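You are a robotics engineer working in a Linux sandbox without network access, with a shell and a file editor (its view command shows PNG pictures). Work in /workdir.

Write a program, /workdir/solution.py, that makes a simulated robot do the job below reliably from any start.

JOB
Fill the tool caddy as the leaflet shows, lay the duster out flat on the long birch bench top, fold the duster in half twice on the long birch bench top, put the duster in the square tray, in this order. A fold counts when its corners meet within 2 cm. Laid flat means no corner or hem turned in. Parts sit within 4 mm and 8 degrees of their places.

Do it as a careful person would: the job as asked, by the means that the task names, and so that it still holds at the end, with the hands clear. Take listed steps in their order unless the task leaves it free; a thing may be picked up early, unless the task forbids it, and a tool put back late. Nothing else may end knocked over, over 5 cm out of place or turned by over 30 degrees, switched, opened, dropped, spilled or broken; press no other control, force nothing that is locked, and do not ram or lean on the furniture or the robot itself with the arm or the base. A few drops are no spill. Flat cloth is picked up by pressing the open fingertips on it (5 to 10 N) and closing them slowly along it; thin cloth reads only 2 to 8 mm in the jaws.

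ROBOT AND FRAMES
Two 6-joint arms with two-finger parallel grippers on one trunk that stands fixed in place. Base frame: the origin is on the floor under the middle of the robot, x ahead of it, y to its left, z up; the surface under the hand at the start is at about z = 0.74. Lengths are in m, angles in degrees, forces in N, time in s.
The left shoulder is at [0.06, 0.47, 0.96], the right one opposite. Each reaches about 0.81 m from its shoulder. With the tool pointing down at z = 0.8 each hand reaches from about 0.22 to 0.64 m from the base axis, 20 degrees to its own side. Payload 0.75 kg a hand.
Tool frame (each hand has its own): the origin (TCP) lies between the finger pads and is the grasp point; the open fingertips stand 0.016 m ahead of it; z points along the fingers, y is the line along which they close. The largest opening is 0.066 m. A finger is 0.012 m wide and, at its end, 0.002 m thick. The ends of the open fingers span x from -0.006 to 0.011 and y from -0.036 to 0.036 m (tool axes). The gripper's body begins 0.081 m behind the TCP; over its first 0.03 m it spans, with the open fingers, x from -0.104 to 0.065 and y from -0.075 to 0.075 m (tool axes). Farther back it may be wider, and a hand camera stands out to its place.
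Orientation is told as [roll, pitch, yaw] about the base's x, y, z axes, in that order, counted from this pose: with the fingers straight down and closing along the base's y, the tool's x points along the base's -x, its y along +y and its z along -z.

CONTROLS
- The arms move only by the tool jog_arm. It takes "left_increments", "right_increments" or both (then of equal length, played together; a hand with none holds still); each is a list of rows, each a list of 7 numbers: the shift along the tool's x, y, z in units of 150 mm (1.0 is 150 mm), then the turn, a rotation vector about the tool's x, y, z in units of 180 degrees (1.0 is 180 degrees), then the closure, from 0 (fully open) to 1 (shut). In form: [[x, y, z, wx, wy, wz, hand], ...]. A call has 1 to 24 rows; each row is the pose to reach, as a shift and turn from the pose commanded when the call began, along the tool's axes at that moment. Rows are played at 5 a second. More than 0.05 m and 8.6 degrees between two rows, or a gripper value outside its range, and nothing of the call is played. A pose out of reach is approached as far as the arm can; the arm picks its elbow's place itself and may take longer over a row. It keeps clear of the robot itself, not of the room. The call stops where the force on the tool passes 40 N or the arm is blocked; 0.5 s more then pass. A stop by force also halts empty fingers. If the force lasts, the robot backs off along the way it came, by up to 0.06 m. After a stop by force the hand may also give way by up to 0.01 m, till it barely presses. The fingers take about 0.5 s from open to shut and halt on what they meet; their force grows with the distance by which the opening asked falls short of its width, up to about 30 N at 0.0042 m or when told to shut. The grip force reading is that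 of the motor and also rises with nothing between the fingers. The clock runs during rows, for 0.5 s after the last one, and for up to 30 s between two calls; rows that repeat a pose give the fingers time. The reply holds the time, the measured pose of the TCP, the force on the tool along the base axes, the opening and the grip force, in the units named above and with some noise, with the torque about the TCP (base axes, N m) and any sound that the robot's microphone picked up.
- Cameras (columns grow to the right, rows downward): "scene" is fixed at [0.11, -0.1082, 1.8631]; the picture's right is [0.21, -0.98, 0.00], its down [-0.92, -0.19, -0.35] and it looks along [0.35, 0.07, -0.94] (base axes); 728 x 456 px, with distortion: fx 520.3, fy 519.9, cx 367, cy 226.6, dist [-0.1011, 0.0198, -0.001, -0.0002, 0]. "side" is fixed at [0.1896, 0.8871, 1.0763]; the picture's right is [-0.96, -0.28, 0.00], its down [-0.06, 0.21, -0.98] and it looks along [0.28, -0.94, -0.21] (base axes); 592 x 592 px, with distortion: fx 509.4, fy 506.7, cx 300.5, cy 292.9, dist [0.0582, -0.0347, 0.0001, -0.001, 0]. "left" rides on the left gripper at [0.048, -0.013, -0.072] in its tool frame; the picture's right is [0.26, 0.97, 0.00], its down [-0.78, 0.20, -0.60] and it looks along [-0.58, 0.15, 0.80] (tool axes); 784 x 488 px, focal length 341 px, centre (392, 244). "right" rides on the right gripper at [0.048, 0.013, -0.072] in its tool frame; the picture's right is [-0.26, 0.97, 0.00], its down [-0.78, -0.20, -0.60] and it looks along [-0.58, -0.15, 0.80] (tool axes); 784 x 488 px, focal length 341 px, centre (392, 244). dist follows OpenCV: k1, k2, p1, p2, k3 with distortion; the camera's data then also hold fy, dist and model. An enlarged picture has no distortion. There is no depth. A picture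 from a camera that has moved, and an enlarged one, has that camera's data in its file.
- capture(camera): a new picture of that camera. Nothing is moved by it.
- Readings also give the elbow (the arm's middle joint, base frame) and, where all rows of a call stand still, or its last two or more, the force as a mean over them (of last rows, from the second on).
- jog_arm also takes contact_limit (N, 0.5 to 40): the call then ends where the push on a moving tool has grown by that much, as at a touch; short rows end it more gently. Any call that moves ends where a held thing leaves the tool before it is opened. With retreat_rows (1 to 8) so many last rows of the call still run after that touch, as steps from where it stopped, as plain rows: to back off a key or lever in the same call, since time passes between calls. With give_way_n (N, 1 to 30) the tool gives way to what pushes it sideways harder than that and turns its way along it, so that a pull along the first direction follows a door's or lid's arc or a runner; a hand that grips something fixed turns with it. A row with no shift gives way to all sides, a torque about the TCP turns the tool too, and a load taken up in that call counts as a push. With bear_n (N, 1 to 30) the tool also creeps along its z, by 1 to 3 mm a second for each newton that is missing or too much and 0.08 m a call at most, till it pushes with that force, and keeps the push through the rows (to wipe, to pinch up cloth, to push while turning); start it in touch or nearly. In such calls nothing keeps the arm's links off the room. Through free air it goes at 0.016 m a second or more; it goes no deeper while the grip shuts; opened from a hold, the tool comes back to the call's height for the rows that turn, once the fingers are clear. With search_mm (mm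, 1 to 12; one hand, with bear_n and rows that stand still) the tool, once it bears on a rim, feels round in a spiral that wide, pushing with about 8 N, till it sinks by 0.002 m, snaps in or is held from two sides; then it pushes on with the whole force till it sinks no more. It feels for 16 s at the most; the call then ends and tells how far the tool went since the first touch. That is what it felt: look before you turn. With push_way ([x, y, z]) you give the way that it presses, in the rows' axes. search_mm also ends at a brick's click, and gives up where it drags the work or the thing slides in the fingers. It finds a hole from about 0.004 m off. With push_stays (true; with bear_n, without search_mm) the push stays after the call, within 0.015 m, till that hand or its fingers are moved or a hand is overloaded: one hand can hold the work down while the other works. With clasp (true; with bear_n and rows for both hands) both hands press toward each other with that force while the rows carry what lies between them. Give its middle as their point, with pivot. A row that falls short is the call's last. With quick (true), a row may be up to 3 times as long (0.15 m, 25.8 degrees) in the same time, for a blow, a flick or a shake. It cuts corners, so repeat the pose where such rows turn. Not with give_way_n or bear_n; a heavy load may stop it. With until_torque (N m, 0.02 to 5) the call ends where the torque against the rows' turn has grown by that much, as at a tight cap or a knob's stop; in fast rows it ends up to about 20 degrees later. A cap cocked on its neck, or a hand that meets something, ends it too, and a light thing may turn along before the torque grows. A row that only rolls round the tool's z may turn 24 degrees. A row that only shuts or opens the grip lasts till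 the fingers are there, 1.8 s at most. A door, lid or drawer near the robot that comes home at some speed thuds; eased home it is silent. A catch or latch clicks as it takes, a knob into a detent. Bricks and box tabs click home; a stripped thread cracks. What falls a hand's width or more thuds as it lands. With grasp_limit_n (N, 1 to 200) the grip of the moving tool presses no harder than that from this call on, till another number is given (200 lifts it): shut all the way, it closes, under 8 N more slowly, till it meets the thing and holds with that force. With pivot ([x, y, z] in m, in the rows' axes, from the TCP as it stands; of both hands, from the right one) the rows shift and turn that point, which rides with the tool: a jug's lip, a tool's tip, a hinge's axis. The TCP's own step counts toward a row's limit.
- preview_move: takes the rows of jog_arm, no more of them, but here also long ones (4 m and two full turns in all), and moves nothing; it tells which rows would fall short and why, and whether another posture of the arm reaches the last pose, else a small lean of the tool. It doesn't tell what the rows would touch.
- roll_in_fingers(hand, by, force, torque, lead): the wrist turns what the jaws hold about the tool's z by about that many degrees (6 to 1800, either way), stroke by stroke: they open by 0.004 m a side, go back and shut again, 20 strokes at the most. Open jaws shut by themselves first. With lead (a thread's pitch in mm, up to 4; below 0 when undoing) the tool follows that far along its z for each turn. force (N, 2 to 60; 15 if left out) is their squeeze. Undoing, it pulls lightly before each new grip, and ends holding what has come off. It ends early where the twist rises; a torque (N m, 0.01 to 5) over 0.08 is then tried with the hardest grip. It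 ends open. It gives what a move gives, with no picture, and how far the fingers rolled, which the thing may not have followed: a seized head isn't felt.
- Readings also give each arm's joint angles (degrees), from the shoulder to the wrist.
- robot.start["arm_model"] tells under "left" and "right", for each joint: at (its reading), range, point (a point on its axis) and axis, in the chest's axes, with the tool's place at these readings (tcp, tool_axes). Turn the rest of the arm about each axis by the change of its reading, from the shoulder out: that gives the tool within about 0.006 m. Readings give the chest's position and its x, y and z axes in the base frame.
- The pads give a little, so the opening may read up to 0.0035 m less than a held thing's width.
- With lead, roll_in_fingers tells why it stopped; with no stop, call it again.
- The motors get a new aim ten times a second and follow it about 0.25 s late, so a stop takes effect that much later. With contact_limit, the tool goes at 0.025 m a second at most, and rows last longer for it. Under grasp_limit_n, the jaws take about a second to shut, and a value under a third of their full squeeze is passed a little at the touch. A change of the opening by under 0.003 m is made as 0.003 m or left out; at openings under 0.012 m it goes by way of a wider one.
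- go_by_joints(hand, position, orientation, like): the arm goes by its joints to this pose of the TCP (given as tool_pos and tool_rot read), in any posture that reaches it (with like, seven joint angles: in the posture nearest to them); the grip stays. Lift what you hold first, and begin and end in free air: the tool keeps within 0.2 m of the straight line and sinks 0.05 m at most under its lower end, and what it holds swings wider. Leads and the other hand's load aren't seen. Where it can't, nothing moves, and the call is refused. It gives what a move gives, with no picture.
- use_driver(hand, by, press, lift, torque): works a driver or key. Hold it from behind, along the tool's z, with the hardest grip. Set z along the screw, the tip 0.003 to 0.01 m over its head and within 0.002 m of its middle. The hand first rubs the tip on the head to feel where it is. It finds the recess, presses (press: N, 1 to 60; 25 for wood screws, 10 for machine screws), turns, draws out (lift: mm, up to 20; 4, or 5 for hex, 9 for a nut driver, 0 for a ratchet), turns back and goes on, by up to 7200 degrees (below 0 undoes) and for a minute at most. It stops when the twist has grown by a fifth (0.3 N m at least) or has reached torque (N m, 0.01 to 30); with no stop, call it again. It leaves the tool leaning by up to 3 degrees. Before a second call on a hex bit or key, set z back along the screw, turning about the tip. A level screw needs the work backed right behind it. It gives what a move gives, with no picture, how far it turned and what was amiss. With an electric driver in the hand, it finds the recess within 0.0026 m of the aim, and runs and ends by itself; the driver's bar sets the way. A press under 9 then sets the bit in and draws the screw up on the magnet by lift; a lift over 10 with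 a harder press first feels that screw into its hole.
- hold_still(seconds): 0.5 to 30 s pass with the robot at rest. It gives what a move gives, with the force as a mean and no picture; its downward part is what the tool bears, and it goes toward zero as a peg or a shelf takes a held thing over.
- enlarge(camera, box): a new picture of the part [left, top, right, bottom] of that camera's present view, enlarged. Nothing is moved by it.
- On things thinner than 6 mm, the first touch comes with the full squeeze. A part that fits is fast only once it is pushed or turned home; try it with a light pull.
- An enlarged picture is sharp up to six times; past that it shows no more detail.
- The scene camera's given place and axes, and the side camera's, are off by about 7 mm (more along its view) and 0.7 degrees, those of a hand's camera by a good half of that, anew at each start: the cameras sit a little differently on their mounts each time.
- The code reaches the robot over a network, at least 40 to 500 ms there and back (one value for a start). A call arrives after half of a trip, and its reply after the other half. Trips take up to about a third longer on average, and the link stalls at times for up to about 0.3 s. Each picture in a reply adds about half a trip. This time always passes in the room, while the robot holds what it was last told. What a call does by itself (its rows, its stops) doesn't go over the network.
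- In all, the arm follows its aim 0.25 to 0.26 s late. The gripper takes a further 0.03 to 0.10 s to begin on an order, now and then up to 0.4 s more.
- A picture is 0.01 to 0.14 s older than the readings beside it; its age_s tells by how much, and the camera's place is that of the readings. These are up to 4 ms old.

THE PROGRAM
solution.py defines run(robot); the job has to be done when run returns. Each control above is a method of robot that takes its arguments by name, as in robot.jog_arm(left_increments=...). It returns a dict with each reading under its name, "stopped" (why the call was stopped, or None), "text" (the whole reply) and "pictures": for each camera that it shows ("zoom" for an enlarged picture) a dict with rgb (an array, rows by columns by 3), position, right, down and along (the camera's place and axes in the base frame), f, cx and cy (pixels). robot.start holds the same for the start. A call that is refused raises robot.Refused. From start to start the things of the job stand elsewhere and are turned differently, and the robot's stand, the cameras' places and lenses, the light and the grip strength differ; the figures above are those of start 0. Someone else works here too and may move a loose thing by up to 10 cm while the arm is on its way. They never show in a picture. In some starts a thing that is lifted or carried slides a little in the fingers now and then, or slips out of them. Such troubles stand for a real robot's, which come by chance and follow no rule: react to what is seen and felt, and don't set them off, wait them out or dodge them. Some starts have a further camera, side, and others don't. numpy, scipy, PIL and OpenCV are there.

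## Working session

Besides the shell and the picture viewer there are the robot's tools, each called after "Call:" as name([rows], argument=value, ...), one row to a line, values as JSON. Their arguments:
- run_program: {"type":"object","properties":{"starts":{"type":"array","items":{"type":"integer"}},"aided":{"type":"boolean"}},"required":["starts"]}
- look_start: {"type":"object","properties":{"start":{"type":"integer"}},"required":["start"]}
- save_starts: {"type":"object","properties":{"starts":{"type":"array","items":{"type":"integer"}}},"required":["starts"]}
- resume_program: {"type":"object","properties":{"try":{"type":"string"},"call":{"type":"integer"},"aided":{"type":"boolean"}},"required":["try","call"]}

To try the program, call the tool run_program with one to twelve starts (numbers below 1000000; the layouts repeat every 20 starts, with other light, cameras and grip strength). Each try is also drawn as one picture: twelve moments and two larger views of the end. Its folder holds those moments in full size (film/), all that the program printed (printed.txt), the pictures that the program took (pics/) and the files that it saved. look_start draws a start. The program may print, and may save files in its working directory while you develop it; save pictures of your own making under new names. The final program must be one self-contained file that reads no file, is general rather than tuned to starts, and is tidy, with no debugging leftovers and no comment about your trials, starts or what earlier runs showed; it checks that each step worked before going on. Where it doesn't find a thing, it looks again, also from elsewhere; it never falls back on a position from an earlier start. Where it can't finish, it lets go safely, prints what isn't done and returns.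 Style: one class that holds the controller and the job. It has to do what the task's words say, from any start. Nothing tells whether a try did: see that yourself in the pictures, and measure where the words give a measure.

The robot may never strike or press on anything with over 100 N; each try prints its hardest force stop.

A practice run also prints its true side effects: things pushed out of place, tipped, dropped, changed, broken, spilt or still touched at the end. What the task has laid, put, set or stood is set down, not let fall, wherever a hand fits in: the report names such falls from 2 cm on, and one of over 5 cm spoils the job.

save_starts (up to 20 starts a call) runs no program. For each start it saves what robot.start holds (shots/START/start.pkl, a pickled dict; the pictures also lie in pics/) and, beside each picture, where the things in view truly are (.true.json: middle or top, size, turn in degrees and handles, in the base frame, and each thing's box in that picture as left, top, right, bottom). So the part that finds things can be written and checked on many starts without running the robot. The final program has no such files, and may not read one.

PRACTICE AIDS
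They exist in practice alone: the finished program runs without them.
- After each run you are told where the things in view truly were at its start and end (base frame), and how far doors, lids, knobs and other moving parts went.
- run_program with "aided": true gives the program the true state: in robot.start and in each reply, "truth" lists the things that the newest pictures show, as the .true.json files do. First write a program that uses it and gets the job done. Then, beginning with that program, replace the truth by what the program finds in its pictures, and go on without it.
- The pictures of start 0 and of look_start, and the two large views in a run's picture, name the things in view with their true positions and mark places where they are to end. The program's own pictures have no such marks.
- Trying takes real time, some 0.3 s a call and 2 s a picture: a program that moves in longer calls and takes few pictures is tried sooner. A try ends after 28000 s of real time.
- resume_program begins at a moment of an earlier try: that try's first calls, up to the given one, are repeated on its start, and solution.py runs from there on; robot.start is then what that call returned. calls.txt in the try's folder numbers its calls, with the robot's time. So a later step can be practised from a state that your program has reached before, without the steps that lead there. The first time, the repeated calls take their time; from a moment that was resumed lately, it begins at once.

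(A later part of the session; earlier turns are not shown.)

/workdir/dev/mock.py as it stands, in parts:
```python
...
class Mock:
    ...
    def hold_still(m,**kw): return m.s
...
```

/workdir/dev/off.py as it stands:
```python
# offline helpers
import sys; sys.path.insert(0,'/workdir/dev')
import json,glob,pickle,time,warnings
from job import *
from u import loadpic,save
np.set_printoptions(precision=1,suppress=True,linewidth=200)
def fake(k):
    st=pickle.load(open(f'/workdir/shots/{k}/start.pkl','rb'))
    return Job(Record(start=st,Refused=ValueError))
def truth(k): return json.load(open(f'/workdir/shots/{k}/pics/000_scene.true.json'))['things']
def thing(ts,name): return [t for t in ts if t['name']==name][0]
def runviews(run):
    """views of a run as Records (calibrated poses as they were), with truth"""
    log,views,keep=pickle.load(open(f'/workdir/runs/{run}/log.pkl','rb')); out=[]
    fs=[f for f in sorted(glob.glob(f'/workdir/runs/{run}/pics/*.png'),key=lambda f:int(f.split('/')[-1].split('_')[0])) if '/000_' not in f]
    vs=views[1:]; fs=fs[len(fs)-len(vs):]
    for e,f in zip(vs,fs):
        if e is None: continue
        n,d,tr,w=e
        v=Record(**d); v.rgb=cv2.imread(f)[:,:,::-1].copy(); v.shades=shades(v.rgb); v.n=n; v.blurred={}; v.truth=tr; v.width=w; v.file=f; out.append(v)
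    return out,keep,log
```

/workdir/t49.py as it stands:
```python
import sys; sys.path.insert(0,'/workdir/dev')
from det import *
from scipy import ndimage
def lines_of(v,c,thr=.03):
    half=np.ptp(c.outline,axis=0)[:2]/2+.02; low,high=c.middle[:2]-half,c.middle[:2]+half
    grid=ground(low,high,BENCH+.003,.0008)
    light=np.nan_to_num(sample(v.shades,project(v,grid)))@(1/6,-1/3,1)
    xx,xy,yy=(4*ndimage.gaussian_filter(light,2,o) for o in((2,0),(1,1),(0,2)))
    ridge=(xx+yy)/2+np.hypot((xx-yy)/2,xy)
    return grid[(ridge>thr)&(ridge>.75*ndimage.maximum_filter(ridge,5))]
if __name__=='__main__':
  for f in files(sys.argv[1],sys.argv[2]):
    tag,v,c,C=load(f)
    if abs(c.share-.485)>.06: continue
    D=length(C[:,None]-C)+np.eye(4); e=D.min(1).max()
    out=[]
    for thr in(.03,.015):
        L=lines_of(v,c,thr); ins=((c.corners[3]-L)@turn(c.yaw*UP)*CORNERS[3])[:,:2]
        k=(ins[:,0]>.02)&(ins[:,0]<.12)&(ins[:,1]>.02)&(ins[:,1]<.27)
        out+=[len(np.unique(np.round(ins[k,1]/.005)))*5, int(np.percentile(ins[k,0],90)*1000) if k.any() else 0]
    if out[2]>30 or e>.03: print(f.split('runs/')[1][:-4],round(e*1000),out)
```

```bash
cd /workdir; cat parts/10_motion.py; cat dev/exp.py
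```

```text
class Job:
    """The arms' controller and the job. A step that cannot be done raises RuntimeError."""

    def __init__(self, robot):
        self.robot = robot
        self.state = robot.start
        self.links = {hand: self.measure_links(hand) for hand in HANDS}
        self.offsets = {hand: np.zeros(6) for hand in HANDS}
        self.lead = {hand: np.zeros(6) for hand in HANDS}
        self.closure = {hand: 0.0 for hand in HANDS}
        self.mounts = {camera: np.zeros(6) for camera in HANDS + ("scene",)}
        self.casts = {camera: np.zeros(3, np.float32) for camera in self.mounts}
        self.scene = None
        self.scene = self.view("scene", robot.start["pictures"]["scene"])
        self.sightings = []
        self.caddy = self.board = self.tray = self.origin = None
        self.parts, self.letdowns, self.undone = {}, [], list(STEPS)
        self.pleats, self.released, self.misses, self.fetched = {}, [], 0, False
        self.chance = np.random.default_rng(1)
        self.shapes = {name: mesh(profile) for name, profile in PARTS.items()}

    # ---- Kinematics ----

    def measure_links(self, hand):
        model = self.robot.start["arm_model"][hand]
        shoulder, elbow, wrist = np.array(model["point"])[[1, 3, 5]]
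        upper = elbow - shoulder
        outward = upper @ turn([0, 0, SIDE[hand] * model["at"][0] * DEGREE])[:, 0]
        return Record(shoulder=shoulder + self.state["chest position"], upper=length(upper),
                      crook=np.arctan2(outward, upper[2]) - model["at"][1] * DEGREE,
                      fore=length(wrist - elbow), hand=length(model["tcp"] - wrist))

    def forward(self, hand, joints):
        """The tool's pose at six joint angles."""
        links, side = self.links[hand], SIDE[hand]
        waist = turn([0, 0, side * joints[0]])
        fore = waist @ turn([0, joints[1] + joints[2] - np.pi / 2, 0])
        axes = (fore @ turn([side * joints[3], 0, 0]) @ turn([0, joints[4], 0])
                @ turn([side * joints[5], 0, 0]) @ FLANGE)
        upper = waist @ turn([0, joints[1] + links.crook, 0]) @ UP
        return frame(links.shoulder + links.upper * upper + links.fore * fore[:, 0]
                     + links.hand * axes[:, 2], axes)

    def inverse(self, hand, pose):
        """The joint angles for a tool pose; out of reach, the arm is stretched toward it."""
        links, side = self.links[hand], SIDE[hand]
        wrist = pose[:3, 3] - links.hand * pose[:3, 2] - links.shoulder
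        cosine = (wrist @ wrist - links.upper ** 2 - links.fore ** 2) / (2 * links.upper * links.fore)
        bend = np.arccos(np.clip(cosine, -1, 1))
        raised = np.arctan2(length(wrist[:2]), wrist[2]) - np.arctan2(
            links.fore * np.sin(bend), links.upper + links.fore * np.cos(bend))
        fore = turn([0, 0, heading(wrist)]) @ turn([0, raised + bend - np.pi / 2, 0])
        rest = fore.T @ pose[:3, :3] @ FLANGE.T
        return np.array([side * heading(wrist), raised - links.crook, bend + links.crook,
                         side * np.arctan2(rest[1, 0], -rest[2, 0]),
                         np.arccos(np.clip(rest[0, 0], -1, 1)),
                         side * np.arctan2(rest[0, 1], rest[0, 2])])

    def slack(self, hand, *poses):
        """How far the joints stay from their limits at these poses; negative if out of reach."""
        joints = np.array([self.inverse(hand, pose) for pose in poses])
        return min((joints - JOINT_LOW).min(), (JOINT_HIGH - joints).min())

    def read_joints(self, hand):
        angles = Rotation.from_euler("xyz", self.state[hand + "_tool_rot"], degrees=True)
        return self.inverse(hand, frame(self.state[hand + "_tool_pos"],
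                                        angles.as_matrix() @ FINGERS_DOWN))

    def joints(self, hand):
        return self.read_joints(hand) + self.offsets[hand]

    def pose(self, hand):
        """Where the tool truly is, as far as the calibration tells."""
        return self.forward(hand, self.joints(hand))

    def opening(self, hand):
        return self.state[hand + "_gripper_width"]

    # ---- Motion ----

    def call(self, control, **arguments):
        reply = getattr(self.robot, control)(**arguments)
        if "left_tool_pos" in reply:
            self.state = reply
        return reply

    def play(self, courses, closures=None, **options):
        """Play rows of joint angles for one or both hands; tells why they were stopped, if so.

        Friction leaves each joint behind its command, so the command is kept ahead by that play.
        """
        courses = {hand: np.c_[course, np.broadcast_to((closures or self.closure)[hand], len(course))]
                   for hand, course in courses.items()}
        while all(map(len, courses.values())):
            rows, aims = {}, {}
            for hand, course in self.subdivide(courses).items():
                last, lead, wanted = self.joints(hand), self.lead[hand], self.lead[hand]
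                start = self.forward(hand, last + lead - self.offsets[hand])
                rows[hand + "_increments"], courses[hand] = [], course[24:]
                for joints, grip in zip(course[:24, :6], course[:24, 6]):
                    wanted = np.clip(wanted + 3 * (joints - last), np.minimum(wanted, JOINT_PLAY[0]),
                                     np.maximum(wanted, JOINT_PLAY[1]))
                    lead = lead + np.clip(wanted - lead, -0.7 * DEGREE, 0.7 * DEGREE)
                    step = difference(start, self.forward(hand, joints + lead - self.offsets[hand]))
                    rows[hand + "_increments"].append(
                        np.r_[step[:3] / 0.15, step[3:] / np.pi, grip].tolist())
                    last, aims[hand] = joints, (joints + lead, float(grip))
            stopped = self.call("jog_arm", **rows, **options)["stopped"]
            for hand, (aim, grip) in aims.items():
                self.lead[hand] = np.clip(aim - self.joints(hand), *JOINT_PLAY) * (not stopped)
                self.lead[hand][1:3] = self.strain(hand)
                self.closure[hand] = grip
            if stopped:
                return stopped
        return None

    def subdivide(self, courses):
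        """Put rows in between wherever a course would step farther than a row may."""
        courses = {hand: np.vstack([np.r_[self.joints(hand), course[0, 6]], course])
                   for hand, course in courses.items()}
        count = len(next(iter(courses.values())))
        pieces = [max(self.rows_needed(hand, np.linspace(*course[row:row + 2, :6], 3), 0.036, 6.4)
                      for hand, course in courses.items()) for row in range(count - 1)]
        times = [row + piece / many for row, many in enumerate(pieces) for piece in range(1, many + 1)]
        return {hand: np.array([np.interp(times, range(count), column) for column in course.T]).T
                for hand, course in courses.items()}

    def strain(self, hand):
        """How far the shoulder's and elbow's commands lead the joints, judged by the force."""
        links, joints = self.links[hand], self.joints(hand)
        waist = turn([0, 0, SIDE[hand] * joints[0]])
        elbow = links.shoulder + links.upper * waist @ turn([0, joints[1] + links.crook, 0]) @ UP
        levers = carry(self.pose(hand), -links.hand * UP) - [links.shoulder, elbow]
        return -JOINT_GIVE * np.cross(levers, self.state[hand + "_wrist_force"]) @ waist[:, 1]

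    def eased(self, hand, pose, pivot=0.0, margin=-0.04):
        """The pose, tilted outward about a point of the tool's axis until it is within reach."""
        point = carry(pose, pivot * UP)
        outward = unit(at_height(point - self.links[hand].shoulder, 0))
        best = (-np.inf, pose)
        for tilt in range(80):
            axes = turn(np.cross(outward, UP) * tilt * DEGREE) @ pose[:3, :3]
            tilted = frame(point - pivot * axes[:, 2], axes)
            slack = self.slack(hand, tilted)
            if slack > best[0]:
                best = (slack, tilted)
            if slack > margin:
                break
        if self.inverse(hand, best[1])[2] < JOINT_LOW[2] - 0.08:
            return self.eased(hand, shifted(pose, -0.01 * outward), pivot, margin)
        return best[1]

    def between(self, hand, start, end, fractions):
        """Joint rows along a straight line, turning the way that the wrist can follow."""
        change = self.inverse(hand, end) - self.inverse(hand, start)
        spin = SIDE[hand] * (change[0] - change[5]) * UP
        tilt = turn_of(turn(-spin) @ end[:3, :3] @ start[:3, :3].T)
        margin = min(-0.04, self.slack(hand, start, end) - 0.01)
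        poses = [frame(start[:3, 3] + part * (end[:3, 3] - start[:3, 3]),
                       turn(part * spin) @ turn(part * tilt) @ start[:3, :3]) for part in fractions]
        return [self.inverse(hand, self.eased(hand, pose, margin=margin)) for pose in poses]

    def rows_needed(self, hand, course, stride, degrees=5.5):
        poses = [self.forward(hand, joints) for joints in course]
        steps = np.array([difference(a, b) for a, b in zip(poses, poses[1:])])
        size = max(length(steps[:, :3]).max() / stride, length(steps[:, 3:]).max() / DEGREE / degrees)
        return max(1, int(np.ceil(size * len(steps) - 0.01)))

    def move(self, paths, stride=0.031, **options):
        """Take hands through their waypoints together, in straight lines."""
        paths = {hand: [self.pose(hand)] + list(np.reshape(path, (-1, 4, 4)))
                 for hand, path in paths.items()}
        courses = {hand: [] for hand in paths}
        legs = len(next(iter(paths.values()))) - 1
        for leg in range(legs):
            ends = {hand: path[leg:leg + 2] for hand, path in paths.items()}
            count = max(self.rows_needed(hand, self.between(hand, *pair, np.linspace(0, 1, 7)), stride)
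                        for hand, pair in ends.items())
            fractions = np.arange(1, count + 1) / count
            if leg == 0 and count > 2:
                fractions = np.r_[0.35 / count, fractions]
            if leg == legs - 1 and count > 1:
                fractions = np.r_[fractions[:-1], 1 - 0.3 / count, 1, 1]
            for hand, pair in ends.items():
                courses[hand] += self.between(hand, *pair, fractions)
        return self.play(courses, **options)

    def settle(self, goals, tolerance=0.003, tries=3):
        """Correct small misses until the hands rest at their goals; tells the miss that is left."""
        for left in range(tries, -1, -1):
            misses = {hand: difference(goal, self.pose(hand)) for hand, goal in goals.items()}
            misses = {hand: np.hypot(length(miss[:3]), 0.05 * length(miss[3:]))
                      for hand, miss in misses.items()}
            off = {hand: goals[hand] for hand in goals if misses[hand] > tolerance}
            if not off or not left:
                return max(misses.values())
            self.move(off)

    def trim(self, hand, spot, target, tolerance=0.001, tries=5):
        """Swing the wrist, which has the least play, until a spot of the tool is over a target."""
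        for _ in range(tries):
            pose = self.pose(hand)
            miss = at_height(target - carry(pose, spot), 0)
            if length(miss) < tolerance:
                return
            wrist = carry(pose, -self.links[hand].hand * UP)
            lever = carry(pose, spot) - wrist
            swing = turn(0.7 * np.cross(UP, miss) / lever[2])
            self.move({hand: frame(wrist + swing @ (pose[:3, 3] - wrist), swing @ pose[:3, :3])})

    def creep(self, hand, spot, shift):
        """Shift a spot of the tool a little; sideways by swinging the wrist, which has least play."""
        pose = self.pose(hand)
        point = carry(pose, spot)
        lever = point - carry(pose, -self.links[hand].hand * UP)
        swing = turn(np.cross(UP, shift) / min(lever[2], -0.15))
        axes = swing @ pose[:3, :3]
        step = difference(pose, frame(point + shift - axes @ spot, axes))
        count = 1 + int(length(shift) / 0.003)
        return self.call("jog_arm", **{hand + "_increments": [
            [*map(float, np.r_[step[:3] / 0.15, step[3:] / np.pi] * row / count), self.closure[hand]]
            for row in range(1, count + 1)]})["stopped"]

    def lower(self, hand, spot, target, tolerance, gate=0.0):
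        """Lower a spot of the tool to a target in small steps; tells how far above it that ended.

        The spot is kept over the target, and passes the height `gate` only once it is well so.
        It ends early where the arm no longer follows, which means a light touch.
        """
        lag, waits = 0.0, 0
        miss = target - carry(self.pose(hand), spot)
        for _ in range(36):
            height, aside = -miss[2], at_height(miss, 0)
            if height < 0.0015 or lag > (0.004 if self.strain(hand)[0] > 1.6 * DEGREE else 0.012):
                break
            down = min(np.clip(0.5 * abs(height - gate), 0.003, 0.012), height + 0.001)
            if height < gate - 0.003:
                aside *= length(aside) > 0.002
            elif height < gate + 0.006 and length(aside) > tolerance and waits < 5:
                down, waits = 0.0005, waits + 1
            if self.creep(hand, spot, 0.7 * aside - down * UP):
                break
            miss = target - carry(self.pose(hand), spot)
            lag = max(0.0, lag + down - (height + miss[2])) * (self.strain(hand)[0] > 0.4 * DEGREE)
        self.lead[hand][1:3] = self.strain(hand)
        return -miss[2]

    def set_opening(self, hands, width, rows=2, **options):
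        for_all = np.full(rows, 1 - width / FULL_OPENING)
        return self.play({hand: [self.joints(hand)] * rows for hand in hands},
                         {hand: for_all for hand in hands}, **options)

    def route(self, hand, goal, height):
        """Waypoints up to a safe height, across and down."""
        here = self.pose(hand)
        return [self.eased(hand, shifted(pose, UP * max(0, height - pose[2, 3])))
                for pose in (here, goal)] + [goal]

    def travel(self, goals, height=0.93, tolerance=0.004):
        """Bring hands to their goals over the top of everything on the bench."""
        stopped = self.move({hand: self.route(hand, goal, height) for hand, goal in goals.items()})
        if not stopped:
            self.settle(goals, tolerance)
        return stopped

    def park(self, *hands):
        """Take hands back over the robot's own stand, out of the scene camera's way."""
        goals = {hand: self.forward(hand, PARKED) for hand in hands}
        goals = {hand: goal for hand, goal in goals.items()
                 if length(goal[:3, 3] - self.pose(hand)[:3, 3]) > 0.03}
        if goals:
            self.travel(goals, 0.97, 0.03)
import sys,time,pickle,traceback
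from job import *
import job
np.set_printoptions(precision=1,suppress=True,linewidth=200)
class Exp(Job):
    """experiment wrapper: logs calls, keeps truth"""
    shut=1; squeeze=25
    def __init__(s,robot,resume=None,closure=None):
        s.n=0; s.t0=time.time(); s.log=[]; s.truth={}; s.views=[]; s.note(robot.start)
        if resume is None:
            super().__init__(robot); s.sidepic=robot.start['pictures'].get('side'); return
        s.robot=robot; s.state=robot.start; s.restore(resume); s.sightings=[]; s.views=[None]
        if not hasattr(s,'sidepic'): s.sidepic=pickle.load(open(f"/workdir/shots/{resume.split('start')[1].split('/')[0]}/start.pkl",'rb'))['pictures']['side']
        s.fetched=False; s.pleats={}; s.released=getattr(s,'released',[]); s.misses=0; s.choose_ground()
        if 'left_tool_pos' not in s.state: s.call('hold_still',seconds=.5)
        for h in HANDS:
            s.lead[h]=np.zeros(6); s.lead[h][1:3]=s.strain(h); s.closure[h]=1. if s.opening(h)<.012 else 1-s.opening(h)/FULL_OPENING
    def note(s,r):
        if r.get('truth'):
            s.all=r['truth']
            for t in r['truth']: s.truth[t['name']]=t
    def call(s,control,**kw):
        r=super().call(control,**kw); s.n+=1; s.note(r)
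        s.log.append((control,kw,{k:v for k,v in r.items() if k not in('pictures','text')}))
        if r.get('stopped') and 'contact_limit' not in kw: s.say('STOP',r['stopped'])
        return r
    def view(s,camera,picture):
        v=super().view(camera,picture)
        s.views.append((s.n,{k:x for k,x in vars(v).items() if k not in('rgb','shades','blurred')},getattr(s,'all',None),s.state.get(camera+'_gripper_width'))); return v
    def say(s,*a):
        with open('out.txt','a') as f: print(f"[{s.n} {s.state['clock']:.0f}s {time.time()-s.t0:.0f}r]",*a,file=f)
    def keep(s):
        return {k:v for k,v in vars(s).items() if k not in('robot','state','log','views','n','t0','truth','all','sightings')}
    def mark(s,name):
        pickle.dump((s.n,s.keep()),open(name+'.pkl','wb')); s.say('MARK',name)
    def restore(s,path):
        n,d=pickle.load(open(path,'rb')); vars(s).update(d); s.n=n
    def dump(s): pickle.dump((s.log,s.views,s.keep()),open('log.pkl','wb'))
    def prep(s): s.prepare()
    def go(s,f):
        try: f(s)
        except Exception as e: s.say(" < ".join(f"{f.name}:{f.lineno}" for f in traceback.extract_tb(e.__traceback__)[::-1][:7]),repr(e)); print('EXC',repr(e)[:150])
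        s.dump()
    def prepare(s):
        super().prepare()
        c=np.array(s.truth['tool caddy']['centre']); s.tc=frame(at_height(c,CADDY_TOP))
        s.fix=s.caddy@np.linalg.inv(s.tc); s.choose_ground()
        s.say('cal',len(s.sightings),s.fix[:3,3]*1000,*[np.degrees(s.offsets[h]) for h in HANDS]); s.mark('cal')
    def check(s,tag,plan):
        ts=[t for t in s.all if any(k in t['name'] for k in('tube','dropper','punch'))]
        P=s.pose(plan.hand)@plan.held; mid=carry(P,s.shapes[plan.name].height/2*UP); t=min(ts,key=lambda t:length(np.array(t['centre'])-mid))
        hole=np.array(s.truth['tool caddy']['centre'])+turn(np.radians(s.truth['tool caddy']['yaw']+90)*UP)@[*HOLES[plan.name],0]; hole[2]=.759
        e=mid-plan.goal[:3,3]; tr=np.array(t['centre'])-hole
        s.say(tag,'foot',(P[:3,3]-plan.goal[:3,3])*1000,'est-true',(e-tr)*1000,'tilt',round(np.degrees(np.arccos(P[2,2])),1),t['tilt'],'yaw',t['yaw'],'F',s.state[plan.hand+'_wrist_force'])
    def survey(s):
        old=dict(s.parts); super().survey()
        T=parts_of(s.all,s.fix); s.say('survey',*[f"{n[:3]}:"+('LOST' if n not in s.parts else 'IN' if s.seated(n) else ('lie' if s.parts[n][2,2]<.7 else '')+(f"{length(carry(s.parts[n],.034*UP)-carry(T[n],.034*UP))*1000:.0f}" if n in T else '?')) for n in PARTS],s.truth['tool caddy']['centre'],s.truth['tool caddy']['yaw'])
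    def under(s,far,onward,aims): s.say('under2',(far+s.extent(s.see_cloth(),-onward,aims))*1000)
    def pinched(s,*ps):
      for p in ps:
        d=length(s.corners()-p.point); s.say('pinch',p.hand,'corner',d.argmin(),round(d.min()*1000),'lean',f'{np.degrees(np.arccos(-p.pose[2,2])):.0f}/{np.degrees(wrapped(p.yaw-p.along)):.0f}','w',round(s.opening(p.hand)*1000,1))
    def corners(s): return carry(s.fix,s.truth['duster']['own_corners'])
    def see_cloth(s,*a):
        c=super().see_cloth(*a); s.draw(c.view,'held' if s.pleats else 'see',c,a[0] if a and a[0] is not None else ()); return c
    def snap(s,tag=''):
        m=carry(s.fix,s.truth['duster']['centre']) if not s.pleats else at_height(s.fingertip(list(s.pleats)[0]),BENCH)+[.04,.06,0]; v=s.look_down(m[:2]-.22,m[:2]+.22); s.draw(v,tag,None,m)
    def draw(s,v,tag,c=None,mid=()):
        m=s.origin; lo,hi=m[:2]-(.04,.36),m[:2]+(.40,.03)
        if len(mid): lo,hi=mid[:2]-(.22,.195),mid[:2]+(.22,.195)
        g=ground(lo,hi,BENCH+.003,.001)[::-1,::-1]
        t=np.ascontiguousarray(np.nan_to_num(sample(v.rgb.astype(np.float32),project(v,g))).astype(np.uint8))
        px=lambda p:(int((g[0,0,1]-p[1])*1000),int((g[0,0,0]-p[0])*1000))
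        if c:
            for q in c.tips: cv2.line(t,px(q.point),px(q.point+.016*q.inward),(0,0,255),1); cv2.putText(t,f'{q.angle:.0f}/{q.trust*10:.0f}',px(q.point-.012*q.inward),0,.45,(0,0,255),1)
        msg=[tag,c and round(c.share,2)]
        if 'duster' in s.truth:
            d=s.truth['duster']
            for i,p in enumerate(s.corners()): cv2.circle(t,px(p),2,(255,0,0),-1); cv2.putText(t,str(i),px(p-[.004,.004,0]),0,.5,(255,0,0),1)
            msg+=['open',d['lies_open'],'top',d['top_z'],((s.corners()-m)*[1000,-1000,1000]).round().astype(int).tolist()]
        if c: msg+=['quad',((c.corners-m)[:,:2]*[1000,-1000]).round().astype(int).tolist(),'sides',(c.sides*1000).round().astype(int),'gaps',(c.gaps*1000).round().astype(int)]
        cv2.imwrite(f's{s.n:03d}_{tag}.png',t[:,:,::-1]); s.say(*msg)
    def hand(s,h,tag=''):
        v=s.look(h); c=project(v,s.fingertip(h)).astype(int); im=v.rgb[max(0,c[1]-110):c[1]+150,max(0,c[0]-130):c[0]+130]
        cv2.imwrite(f's{s.n:03d}_{h[0]}{tag}.png',im[:,:,::-1])
    def tails(s,tag=''):
        C=s.corners(); s.say(tag,*[f"{h[0]} tip {((s.fingertip(h)-s.origin)*[1000,-1000,1000]).round()} corner {((C[length(C-s.fingertip(h)).argmin()]-s.fingertip(h))*[1000,-1000,1000]).round()}" for h in s.pleats])
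    def variant(s):
        n=int(open('/workdir/v/n').read()); open('/workdir/v/n','w').write(str(n+1)); s.say('VARIANT',n); return n
    def rep(s,h,tag=''): s.say(tag,h,s.fingertip(h)*1000,'F',s.state[h+'_wrist_force'],'w',s.opening(h),s.state[h+'_finger_force'],s.state['stopped'])
    def side(s,tag=''):
        p=s.sidepic
        if p is None or not getattr(s,'sides',False): return
        from u import proj
        c=s.caddy[:3,3]; uv=proj(p,np.array([[x,c[1]-y,z] for x in (c[0]-.27,c[0]+.12) for y in (.28,.4) for z in (.73,1.17)]))
        box=np.clip(np.r_[uv.min(0),uv.max(0)],0,591).astype(int).tolist()
        r=s.robot.enlarge(camera='side',box=box); s.note(r); z=r['pictures']['zoom']['rgb']; s.n+=1; s.views.append(None)
        if 'duster' in s.truth: s.say('side',tag,((s.corners()-s.origin)*[1000,-1000,1000]).round().astype(int).tolist())
        k=440/max(z.shape); cv2.imwrite(f's{s.n:03d}_side_{tag}.png',cv2.resize(z,None,fx=k,fy=k,interpolation=cv2.INTER_AREA)[:,:,::-1])
COL=['black','blue','red','yellow']
def parts_of(ts,fix=np.eye(4)):
    out={}; tubes=[t for t in ts if t['name']=='parts tube']
    if len(tubes)<4: tubes=[]
    for n,t in list(zip([c+' tube' for c in COL],tubes))+[(n,t) for t in ts for n in('dropper','punch') if n in t['name']]:
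        R=turn([0,0,np.radians(t['yaw'])])
        if t['tilt']>45: R=np.array([[0,1,0],[0,0,-1],[-1,0,0.]])
        out[n]=fix@frame(np.array(t['centre'])-R[:,2]*t['size'][2]/2,R)
    return out
def closeup(s,q,tag,size=.045):
    """scene close-up round a point, with true corners"""
    v=s.look_down(q[:2]-size-.01,q[:2]+size+.01); cell=size*2/225
    g=ground(q[:2]-size,q[:2]+size,BENCH+.003,cell)[::-1,::-1]
    t=np.ascontiguousarray(np.nan_to_num(sample(v.rgb.astype(np.float32),project(v,g))).astype(np.uint8))[:225,:225].copy()
    for i,p in enumerate(s.corners()):
        px=(int((g[0,0,1]-p[1])/cell),int((g[0,0,0]-p[0])/cell)); cv2.circle(t,px,2,(255,0,0),-1); cv2.putText(t,f'{i} z{(p[2]-BENCH)*1000:.0f}',px,0,.45,(255,0,0),1)
    cv2.imwrite(f's{s.n:03d}_c{tag}.png',t[:,:,::-1]); s.say('closeup',tag,((s.corners()-s.origin)*[1000,-1000,1000]).round().astype(int).tolist(),s.truth['duster']['lies_open'])
Exp.closeup=closeup
def meet(s,tag=''):
    C=s.corners(); D=length(C[:,None]-C)*1000
    s.say('MEET',tag,*[f'{a}{b}:{D[a,b]:.0f}' for a in range(4) for b in range(a) if D[a,b]<120],'open',s.truth['duster']['lies_open'],((C-s.origin)*[1000,-1000,1000]).round().astype(int).tolist())
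Exp.meet=meet
def auto(robot,*pats):
    """the Exp resumed from the mark whose clock matches"""
    import glob,re
    for pat in pats:
        for f in sorted(glob.glob(f'/workdir/runs/{pat}/out.txt')):
            for m in re.finditer(r'\[(\d+) (\d+)s \d+r\] MARK (\w+)',open(f).read()):
                if abs(int(m[2])-robot.start['clock'])<2.5: return Exp(robot,f.replace('out.txt',m[3]+'.pkl'))
    raise RuntimeError('no mark')
def peek(s,h,q,yaws,tag):
    """hand-camera close-ups of a point from several headings"""
    for yaw in yaws:
        for lean in (0,-15,15,-30,30):
            A=pointing(np.radians(yaw),np.radians(lean)); P=frame(at_height(q,BENCH+.05)+.045*at_height(A[:,0],0),A)
            if s.slack(h,P)>0: break
        else: continue
        s.closure[h]=0.; s.move({h:s.route(h,P,.86)})
        v=s.look(h); c=project(v,at_height(q,BENCH+.005)); box=np.clip(np.r_[c-95,c+95],0,[783,487,783,487]).astype(int).tolist()
        z=s.view(h,s.call('enlarge',camera=h,box=box)['pictures']['zoom']); im=z.rgb.copy()
        for i,p in enumerate(s.corners()):
            px=tuple(project(z,p).astype(int).tolist())
            if max(map(abs,px))<2000: cv2.circle(im,px,4,(255,0,0),-1); cv2.putText(im,str(i),px,0,1,(255,0,0),2)
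        cv2.imwrite(f's{s.n:03d}_peek{tag}{yaw}.png',im[:,:,::-1])
    s.meet(tag)
Exp.peek=peek

def detail(s,c,tag):
    half=np.ptp(c.outline,axis=0)[:2]/2+.02; v=s.look_down(c.middle[:2]-half,c.middle[:2]+half)
    pickle.dump((tag,{k:x for k,x in vars(v).items() if k not in('shades','blurred')},{k:x for k,x in vars(c).items() if k not in('view','inside','light')},s.corners()),open(f'd{s.n:03d}_{tag}.pkl','wb'))
Exp.detail=detail

def shifts(s,tag,C0,way):
    d=(s.corners()-C0)*1000; b=d[C0[:,2].argmin()]; o=np.argsort(C0[:,2]); s.say('SH',tag,b.round().astype(int),'rel on',((d-b)@way)[o].round().astype(int),'x',((d-b)@np.cross(UP,way))[o].round().astype(int),'w',round(s.opening('right')*1000,1),s.state['right_finger_force'])
Exp.shifts=shifts
```

```bash
cd /workdir; cat t52.py; python t52.py 076,077 2>&1 | cut -c1-230 | head -70
```

```text
# fold-2: the right end's corners through the carry (relative to the far left corner of the strip)
import sys,glob,re,ast,pickle,numpy as np
f=lambda a:' '.join('%d,%d,%d'%tuple(x) for x in a)
for pat in sys.argv[1].split(','):
  for d in sorted(glob.glob(f'runs/{pat}_*')):
    od=None; H=[]; u=None; k=None; P=None
    for l in open(d+'/out.txt'):
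        m=re.match(r'\[(\d+) .*?\] (\S+) ?(.*)',l)
        if not m: continue
        n,w,rest=m.groups()
        if w=='MEET': C=np.array(ast.literal_eval(rest[rest.index('[['):]))
        if w=='MEET' and rest.startswith('flat'):
            near=np.argsort(C[:,0])[:2]; far=np.argsort(C[:,0])[2:]
            od=[far[C[far,1].argmin()],near[C[near,1].argmin()],near[C[near,1].argmax()],far[C[far,1].argmax()]]
        if w=='see' and '[[' in rest and od is not None: last=np.array(ast.literal_eval(rest[rest.index('[['):rest.index(']]')+2]))[od]
        if w=='pinch': P=rest.split()[2:]
        if w=='held' and '[[' in rest and od is not None: H.append(np.array(ast.literal_eval(rest[rest.index('[['):rest.index(']]')+2]))[od])
        if w=='hem' and 'sides' not in rest: hem=int(rest.split()[0]); k=len(H); u=None; S=last; PP=P
        if w=='under' and 'drift' not in rest: u,adv=int(rest.split()[0]),int(rest.split()[2])
        if w=='fold2': T=np.array(re.findall(r'tip \[(.*?)\]',rest)[0].split(),float)
        if w=='MEET' and rest.startswith('raw2') and k and u: W=C[od]
        if w=='MEET' and rest.startswith('fold_across') and k and u:
            C=C[od]; D=C-C[0]; h=H[k-1:]; k=None
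            if abs(S[2]-S[3]).max()>25: continue
            print(d[6:8],d.split('start')[1],'L',od[3],'w',PP[-1],'h',hem,'| lift',f(h[0][2:]-S[2:]),'| aim',f(h[1][2:]-h[1][0]),'| adv',f(h[2][2:]-h[2][0]),'tip',f([T-h[2][0]]),'| raw',f(W[2:]-W[0]),'| end',f(D[2:]))
76 180 L 3 w 2.1 h 25 | lift -25,26,12 -25,20,8 | aim -7,38,27 -36,55,32 | adv -6,5,28 -27,19,30 tip -57,13,12 | raw -11,-31,-2 -18,-8,6 | end -3,-26,-2 -8,-4,2
76 182 L 0 w 2.2 h 32 | lift -21,15,21 -11,14,23 | aim -26,18,13 -14,39,18 | adv -26,-11,20 -16,9,22 tip -60,11,9 | raw -6,-13,5 -12,2,19 | end 5,-12,0 -6,1,14
76 184 L 2 w 2.5 h 27 | lift -10,12,10 -12,12,6 | aim -13,46,41 -23,64,36 | adv -18,27,38 -26,46,33 tip -60,26,6 | raw -3,-3,0 -13,10,13 | end -5,-5,-1 0,8,10
76 184 L 1 w 1.9 h 34 | lift -33,16,40 -22,8,20 | aim -26,41,54 -24,37,24 | adv -31,18,56 -26,9,28 tip -60,20,12 | raw -18,-31,7 -17,3,14 | end -10,-26,2 -4,13,12
76 187 L 0 w 2.1 h 28 | lift -16,18,19 -20,17,10 | aim -19,56,59 -29,72,39 | adv -19,38,53 -26,50,30 tip -60,16,10 | raw 8,-14,0 -8,-12,9 | end 20,-8,1 -2,-11,6
76 189 L 0 w 2.1 h 30 | lift -10,17,19 -6,13,23 | aim 1,25,7 1,44,7 | adv -2,6,6 -5,19,5 tip -52,27,14 | raw 1,-9,2 0,5,4 | end 2,-11,2 5,-6,4
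76 193 L 1 w 2.4 h 25 | lift -36,-3,54 -32,-2,37 | aim -29,44,61 -38,51,50 | adv -25,43,59 -34,50,49 tip -55,49,13 | raw -9,3,4 -14,31,27 | end -4,5,12 -10,27,17
76 198 L 2 w 2.2 h 32 | lift -6,-9,21 -10,7,26 | aim 3,37,23 -14,43,38 | adv 3,-4,26 -16,4,41 tip -59,2,15 | raw 7,-10,5 -6,-7,21 | end 7,-10,0 -2,-9,15
77 149 L 2 w 2.0 h 30 | lift -18,9,29 -11,5,9 | aim 4,16,42 -6,25,33 | adv 4,-2,42 -6,7,30 tip -46,6,14 | raw 11,-27,0 -7,-10,7 | end 14,-27,1 4,-22,2
77 152 L 3 w 2.7 h 27 | lift -27,21,25 -27,14,1 | aim -21,1,33 -80,68,13 | adv -22,-17,33 -79,51,15 tip -64,15,12 | raw -23,-33,3 -77,53,12 | end -28,-35,0 1,-8,3
77 152 L 3 w 2.2 h 29 | lift -30,29,5 -25,25,0 | aim -9,50,39 -52,79,37 | adv -25,52,41 -58,62,32 tip -62,26,14 | raw 2,-7,15 -57,54,34 | end 5,-6,15 -63,49,23
77 155 L 3 w 2.5 h 28 | lift -29,9,49 -21,8,25 | aim -17,32,44 -3,41,15 | adv -21,16,47 -5,20,18 tip -50,27,4 | raw -9,-2,25 -3,10,3 | end -16,20,15 9,12,4
77 155 L 1 w 5.0 h 28 | lift -4,14,16 -11,15,7 | aim -10,61,35 -26,64,33 | adv -12,41,30 -28,44,28 tip -65,19,10 | raw -5,-5,17 -15,-3,17 | end -3,-8,10 -10,-5,9
77 156 L 1 w 2.0 h 37 | lift -30,24,1 -28,19,0 | aim -20,70,45 -48,83,33 | adv -14,56,41 -42,69,35 tip -58,37,11 | raw -3,-8,1 -18,12,3 | end -1,-7,2 0,10,4
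77 156 L 1 w 2.2 h 32 | lift -22,6,29 -21,5,12 | aim -6,27,33 -9,37,15 | adv -7,9,32 -9,22,16 tip -57,31,13 | raw -2,0,7 -8,22,7 | end 2,4,3 7,34,0
77 158 L 3 w 1.8 h 29 | lift -3,1,15 -6,12,14 | aim -44,-5,1 -32,39,2 | adv -38,-22,0 -31,1,7 tip -65,4,13 | raw -38,-22,0 -32,1,8 | end -20,-17,18 -29,10,4
77 159 L 1 w 2.4 h 38 | lift -21,11,43 -15,-1,28 | aim -13,29,35 -28,43,24 | adv -12,9,40 -26,21,26 tip -57,21,14 | raw -11,-14,13 -26,2,17 | end 0,-9,7 -9,1,15
77 181 L 1 w 2.2 h 29 | lift -13,17,17 -23,11,20 | aim -4,50,37 -23,52,35 | adv -6,35,38 -25,36,35 tip -62,28,11 | raw 3,4,3 -12,8,16 | end 4,3,1 -3,1,10
77 188 L 1 w 1.7 h 28 | lift -20,6,27 -21,14,1 | aim -10,45,45 -66,110,13 | adv -15,25,44 -66,82,5 tip -57,16,15 | raw -1,-18,18 -67,83,3 | end 3,-15,19 -69,74,3
77 188 L 0 w 2.0 h 34 | lift -20,15,8 -25,15,-2 | aim -19,47,54 -27,70,48 | adv -22,34,52 -30,56,37 tip -58,23,14 | raw 2,-15,0 6,6,10 | end 4,-16,0 9,2,7
77 194 L 2 w 2.1 h 34 | lift -22,11,31 -28,11,33 | aim -16,38,39 -24,39,52 | adv -21,26,34 -31,31,50 tip -59,27,12 | raw -26,3,25 -21,17,45 | end -20,-11,12 -7,-15,6
```

```bash
cd /workdir; cat t51.py; cat det.py; python det.py '07[67]_*' raw2 8 0.8 2>&1 | tail -3
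```

```text
import sys; sys.path.insert(0,'/workdir/dev')
from t49 import *
rows=[]
for f in files(sys.argv[1],'across,away'):
    tag,v,c,C=load(f)
    if abs(c.share-.25)>.045 or tag=='fold_away': continue
    e=length(C[:,None]-C).max()*1000; e2=length((C[:,None]-C)[...,:2]).max()*1000
    L=lines_of(v,c); ins=((c.corners[[3,0]]-L[:,None])@turn(c.yaw*UP)*CORNERS[[3,0]])[...,:2]
    i=(ins.min(-1)*(ins.max(-1)<.04)).max(0,initial=0)*1000
    rows.append((tag,e,f"{f.split('runs/')[1].replace('_start',' ')[:12]} {tag[:4]} e {e:.0f}/{e2:.0f} sh {c.share:.3f} sides {(c.sides*1000).round().astype(int)} gaps {(c.gaps*1000).round().astype(int)} inset {i.round()}"))
for r in sorted(rows):
    if r[1]<42: print(r[2])
# det.py RUNPAT tags cols cell_mm: rectified closeups
import sys; sys.path.insert(0,'/workdir/dev')
from off import *
import os
def load(f):
    tag,v,c,C=pickle.load(open(f,'rb')); v=Record(**v); v.shades=shades(v.rgb); return tag,v,Record(**c),C
def files(pats,tags): return [f for p in pats.split(',') for f in sorted(glob.glob(f'/workdir/runs/{p}/d*.pkl')) if f.split('_')[-1][:-4] in tags.split(',')]
def rect(v,mid,half,cell,z=.745):
    g=ground(mid[:2]-half,mid[:2]+half,z,cell)[::-1,::-1]
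    return g,np.ascontiguousarray(np.nan_to_num(sample(v.rgb.astype(np.float32),project(v,g))).astype(np.uint8))
def sheet(ims,cols):
    h=max(i.shape[0] for i in ims); w=max(i.shape[1] for i in ims); M=np.zeros((-(-len(ims)//cols)*h,cols*w,3),np.uint8)
    for i,im in enumerate(ims): M[i//cols*h:,i%cols*w:][:im.shape[0],:im.shape[1]]=im
    os.path.exists("/workdir/v/a.png") and os.remove("/workdir/v/a.png")
    cv2.imwrite('/workdir/v/a.png',M[:,:,::-1])
def pix(v,g,p):
    eye=v.pose[:3,3]; q=eye+(p-eye)*(g[0,0,2]-eye[2])/(p[2]-eye[2]); cell=g[0,0,0]-g[1,0,0]
    return (int((g[0,0,1]-q[1])/cell),int((g[0,0,0]-q[0])/cell))
if __name__=='__main__':
    ims=[]; cell=float(sys.argv[4])/1000
    for f in files(sys.argv[1],sys.argv[2]):
        tag,v,c,C=load(f); g,t=rect(v,c.middle,np.array([.1,.175 if tag[-1]=='1' else .11]),cell)
        for i,p in enumerate(C): q=pix(v,g,p); cv2.circle(t,q,2,(255,0,0),-1); cv2.putText(t,str(i),(q[0]+4,q[1]+4),0,.45,(255,0,0),1)
        cv2.putText(t,f.split('start')[1].replace('/d',' ')[:-4]+f' {c.share:.2f} {(c.sides*1000).round().astype(int)}',(3,13),0,.45,(0,0,0),1,cv2.LINE_AA); ims.append(t)
    sheet(ims,int(sys.argv[3]))
```

View /workdir/v/a.png

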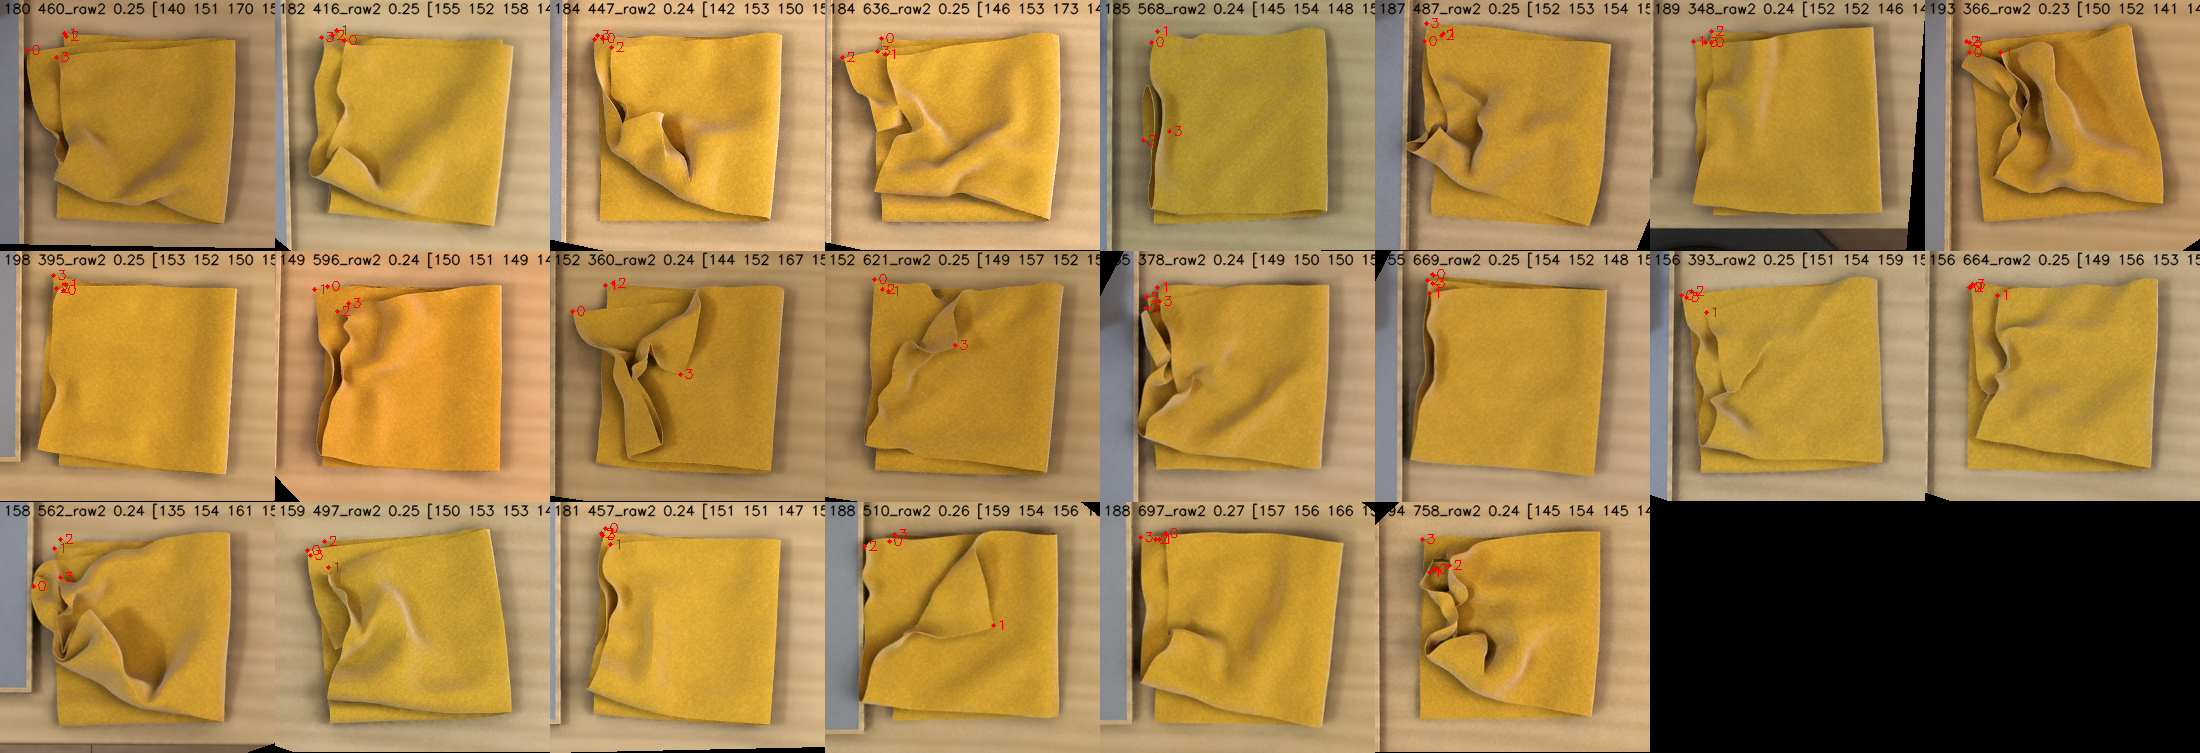

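```bash
cd /workdir; cat > solution.py <<'E'
import time
def run(robot):
    t=time.time()
    for _ in range(2): robot.hold_still(seconds=5)
    print('from',round(t%1000,1),'to',round(time.time()%1000,1))
E
```

```text
(no output)
```

Call:
run_program(starts=[149], aided=true)

```text
start 149: the program ran to its end; ended at 11 s after 2 calls; force stops 0; side effects: none; picture: runs/078_start149/film.png
truly, at the start (base frame, m): parts tube middle [0.403, 0.04, 0.783], turned 117.0 degrees; parts tube middle [0.352, -0.028, 0.783], turned 76.0 degrees; parts tube middle [0.428, 0.165, 0.783], turned -90.0 degrees; parts tube middle [0.362, 0.103, 0.783], turned -80.0 degrees; gear oil dropper middle [0.345, 0.16, 0.789], turned -90.0 degrees; round pin punch middle [0.43, 0.08, 0.791], turned -90.0 degrees; duster middle [0.467, -0.222, 0.756], its own corners [[0.545, -0.196, 0.741], [0.555, -0.277, 0.752], [0.388, -0.206, 0.741], [0.409, -0.164, 0.742]], 24% lying open; long birch bench top top [0.67, -0.21, 0.74], turned -90.0 degrees; square tray top [0.421, -0.509, 0.744], turned -84.0 degrees; caddy board middle [0.45, 0.08, 0.744], turned -90.0 degrees; tool caddy middle [0.535, 0.08, 0.766], turned -90.0 degrees
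truly, at the end (base frame, m): parts tube middle [0.403, 0.04, 0.783], turned 117.0 degrees; parts tube middle [0.352, -0.028, 0.783], turned 76.0 degrees; parts tube middle [0.428, 0.165, 0.783], turned -90.0 degrees; parts tube middle [0.362, 0.103, 0.783], turned -80.0 degrees; gear oil dropper middle [0.345, 0.16, 0.789], turned -90.0 degrees; round pin punch middle [0.43, 0.08, 0.791], turned -90.0 degrees; duster middle [0.467, -0.222, 0.756], its own corners [[0.545, -0.196, 0.741], [0.555, -0.277, 0.752], [0.388, -0.206, 0.741], [0.409, -0.164, 0.742]], 24% lying open; long birch bench top top [0.67, -0.21, 0.74], turned -90.0 degrees; square tray top [0.421, -0.509, 0.744], turned -84.0 degrees; caddy board middle [0.45, 0.08, 0.744], turned -90.0 degrees; tool caddy middle [0.535, 0.08, 0.766], turned -90.0 degrees
from 339.6 to 344.7
```

Call:
run_program(starts=[152], aided=true)

```text
start 152: the program ran to its end; ended at 12 s after 2 calls; force stops 0; side effects: none; picture: runs/079_start152/film.png
truly, at the start (base frame, m): parts tube middle [0.384, 0.014, 0.783], turned 81.0 degrees; parts tube middle [0.297, 0.017, 0.783], turned -141.0 degrees; parts tube middle [0.35, 0.18, 0.783], turned 149.0 degrees; parts tube middle [0.33, 0.123, 0.783], turned 171.0 degrees; gear oil dropper middle [0.298, 0.187, 0.789], turned 136.0 degrees; round pin punch middle [0.38, 0.13, 0.791], turned -90.0 degrees; duster middle [0.438, -0.137, 0.756], its own corners [[0.518, -0.096, 0.741], [0.529, -0.178, 0.742], [0.359, -0.121, 0.741], [0.365, -0.094, 0.748]], 26% lying open; long birch bench top top [0.62, -0.16, 0.74], turned -90.0 degrees; square tray top [0.386, -0.472, 0.744], turned -90.0 degrees; caddy board middle [0.4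, 0.13, 0.744], turned -90.0 degrees; tool caddy middle [0.485, 0.13, 0.766], turned -90.0 degrees; square tray middle [0.386, -0.472, 0.752], turned -90.0 degrees
truly, at the end (base frame, m): parts tube middle [0.384, 0.014, 0.783], turned 81.0 degrees; parts tube middle [0.297, 0.017, 0.783], turned -141.0 degrees; parts tube middle [0.35, 0.18, 0.783], turned 149.0 degrees; parts tube middle [0.33, 0.123, 0.783], turned 171.0 degrees; gear oil dropper middle [0.298, 0.187, 0.789], turned 136.0 degrees; round pin punch middle [0.38, 0.13, 0.791], turned -90.0 degrees; duster middle [0.438, -0.137, 0.756], its own corners [[0.518, -0.096, 0.741], [0.529, -0.178, 0.742], [0.359, -0.121, 0.741], [0.365, -0.094, 0.748]], 26% lying open; long birch bench top top [0.62, -0.16, 0.74], turned -90.0 degrees; square tray top [0.386, -0.472, 0.744], turned -90.0 degrees; caddy board middle [0.4, 0.13, 0.744], turned -90.0 degrees; tool caddy middle [0.485, 0.13, 0.766], turned -90.0 degrees; square tray middle [0.386, -0.472, 0.752], turned -90.0 degrees
from 374.4 to 379.1
```

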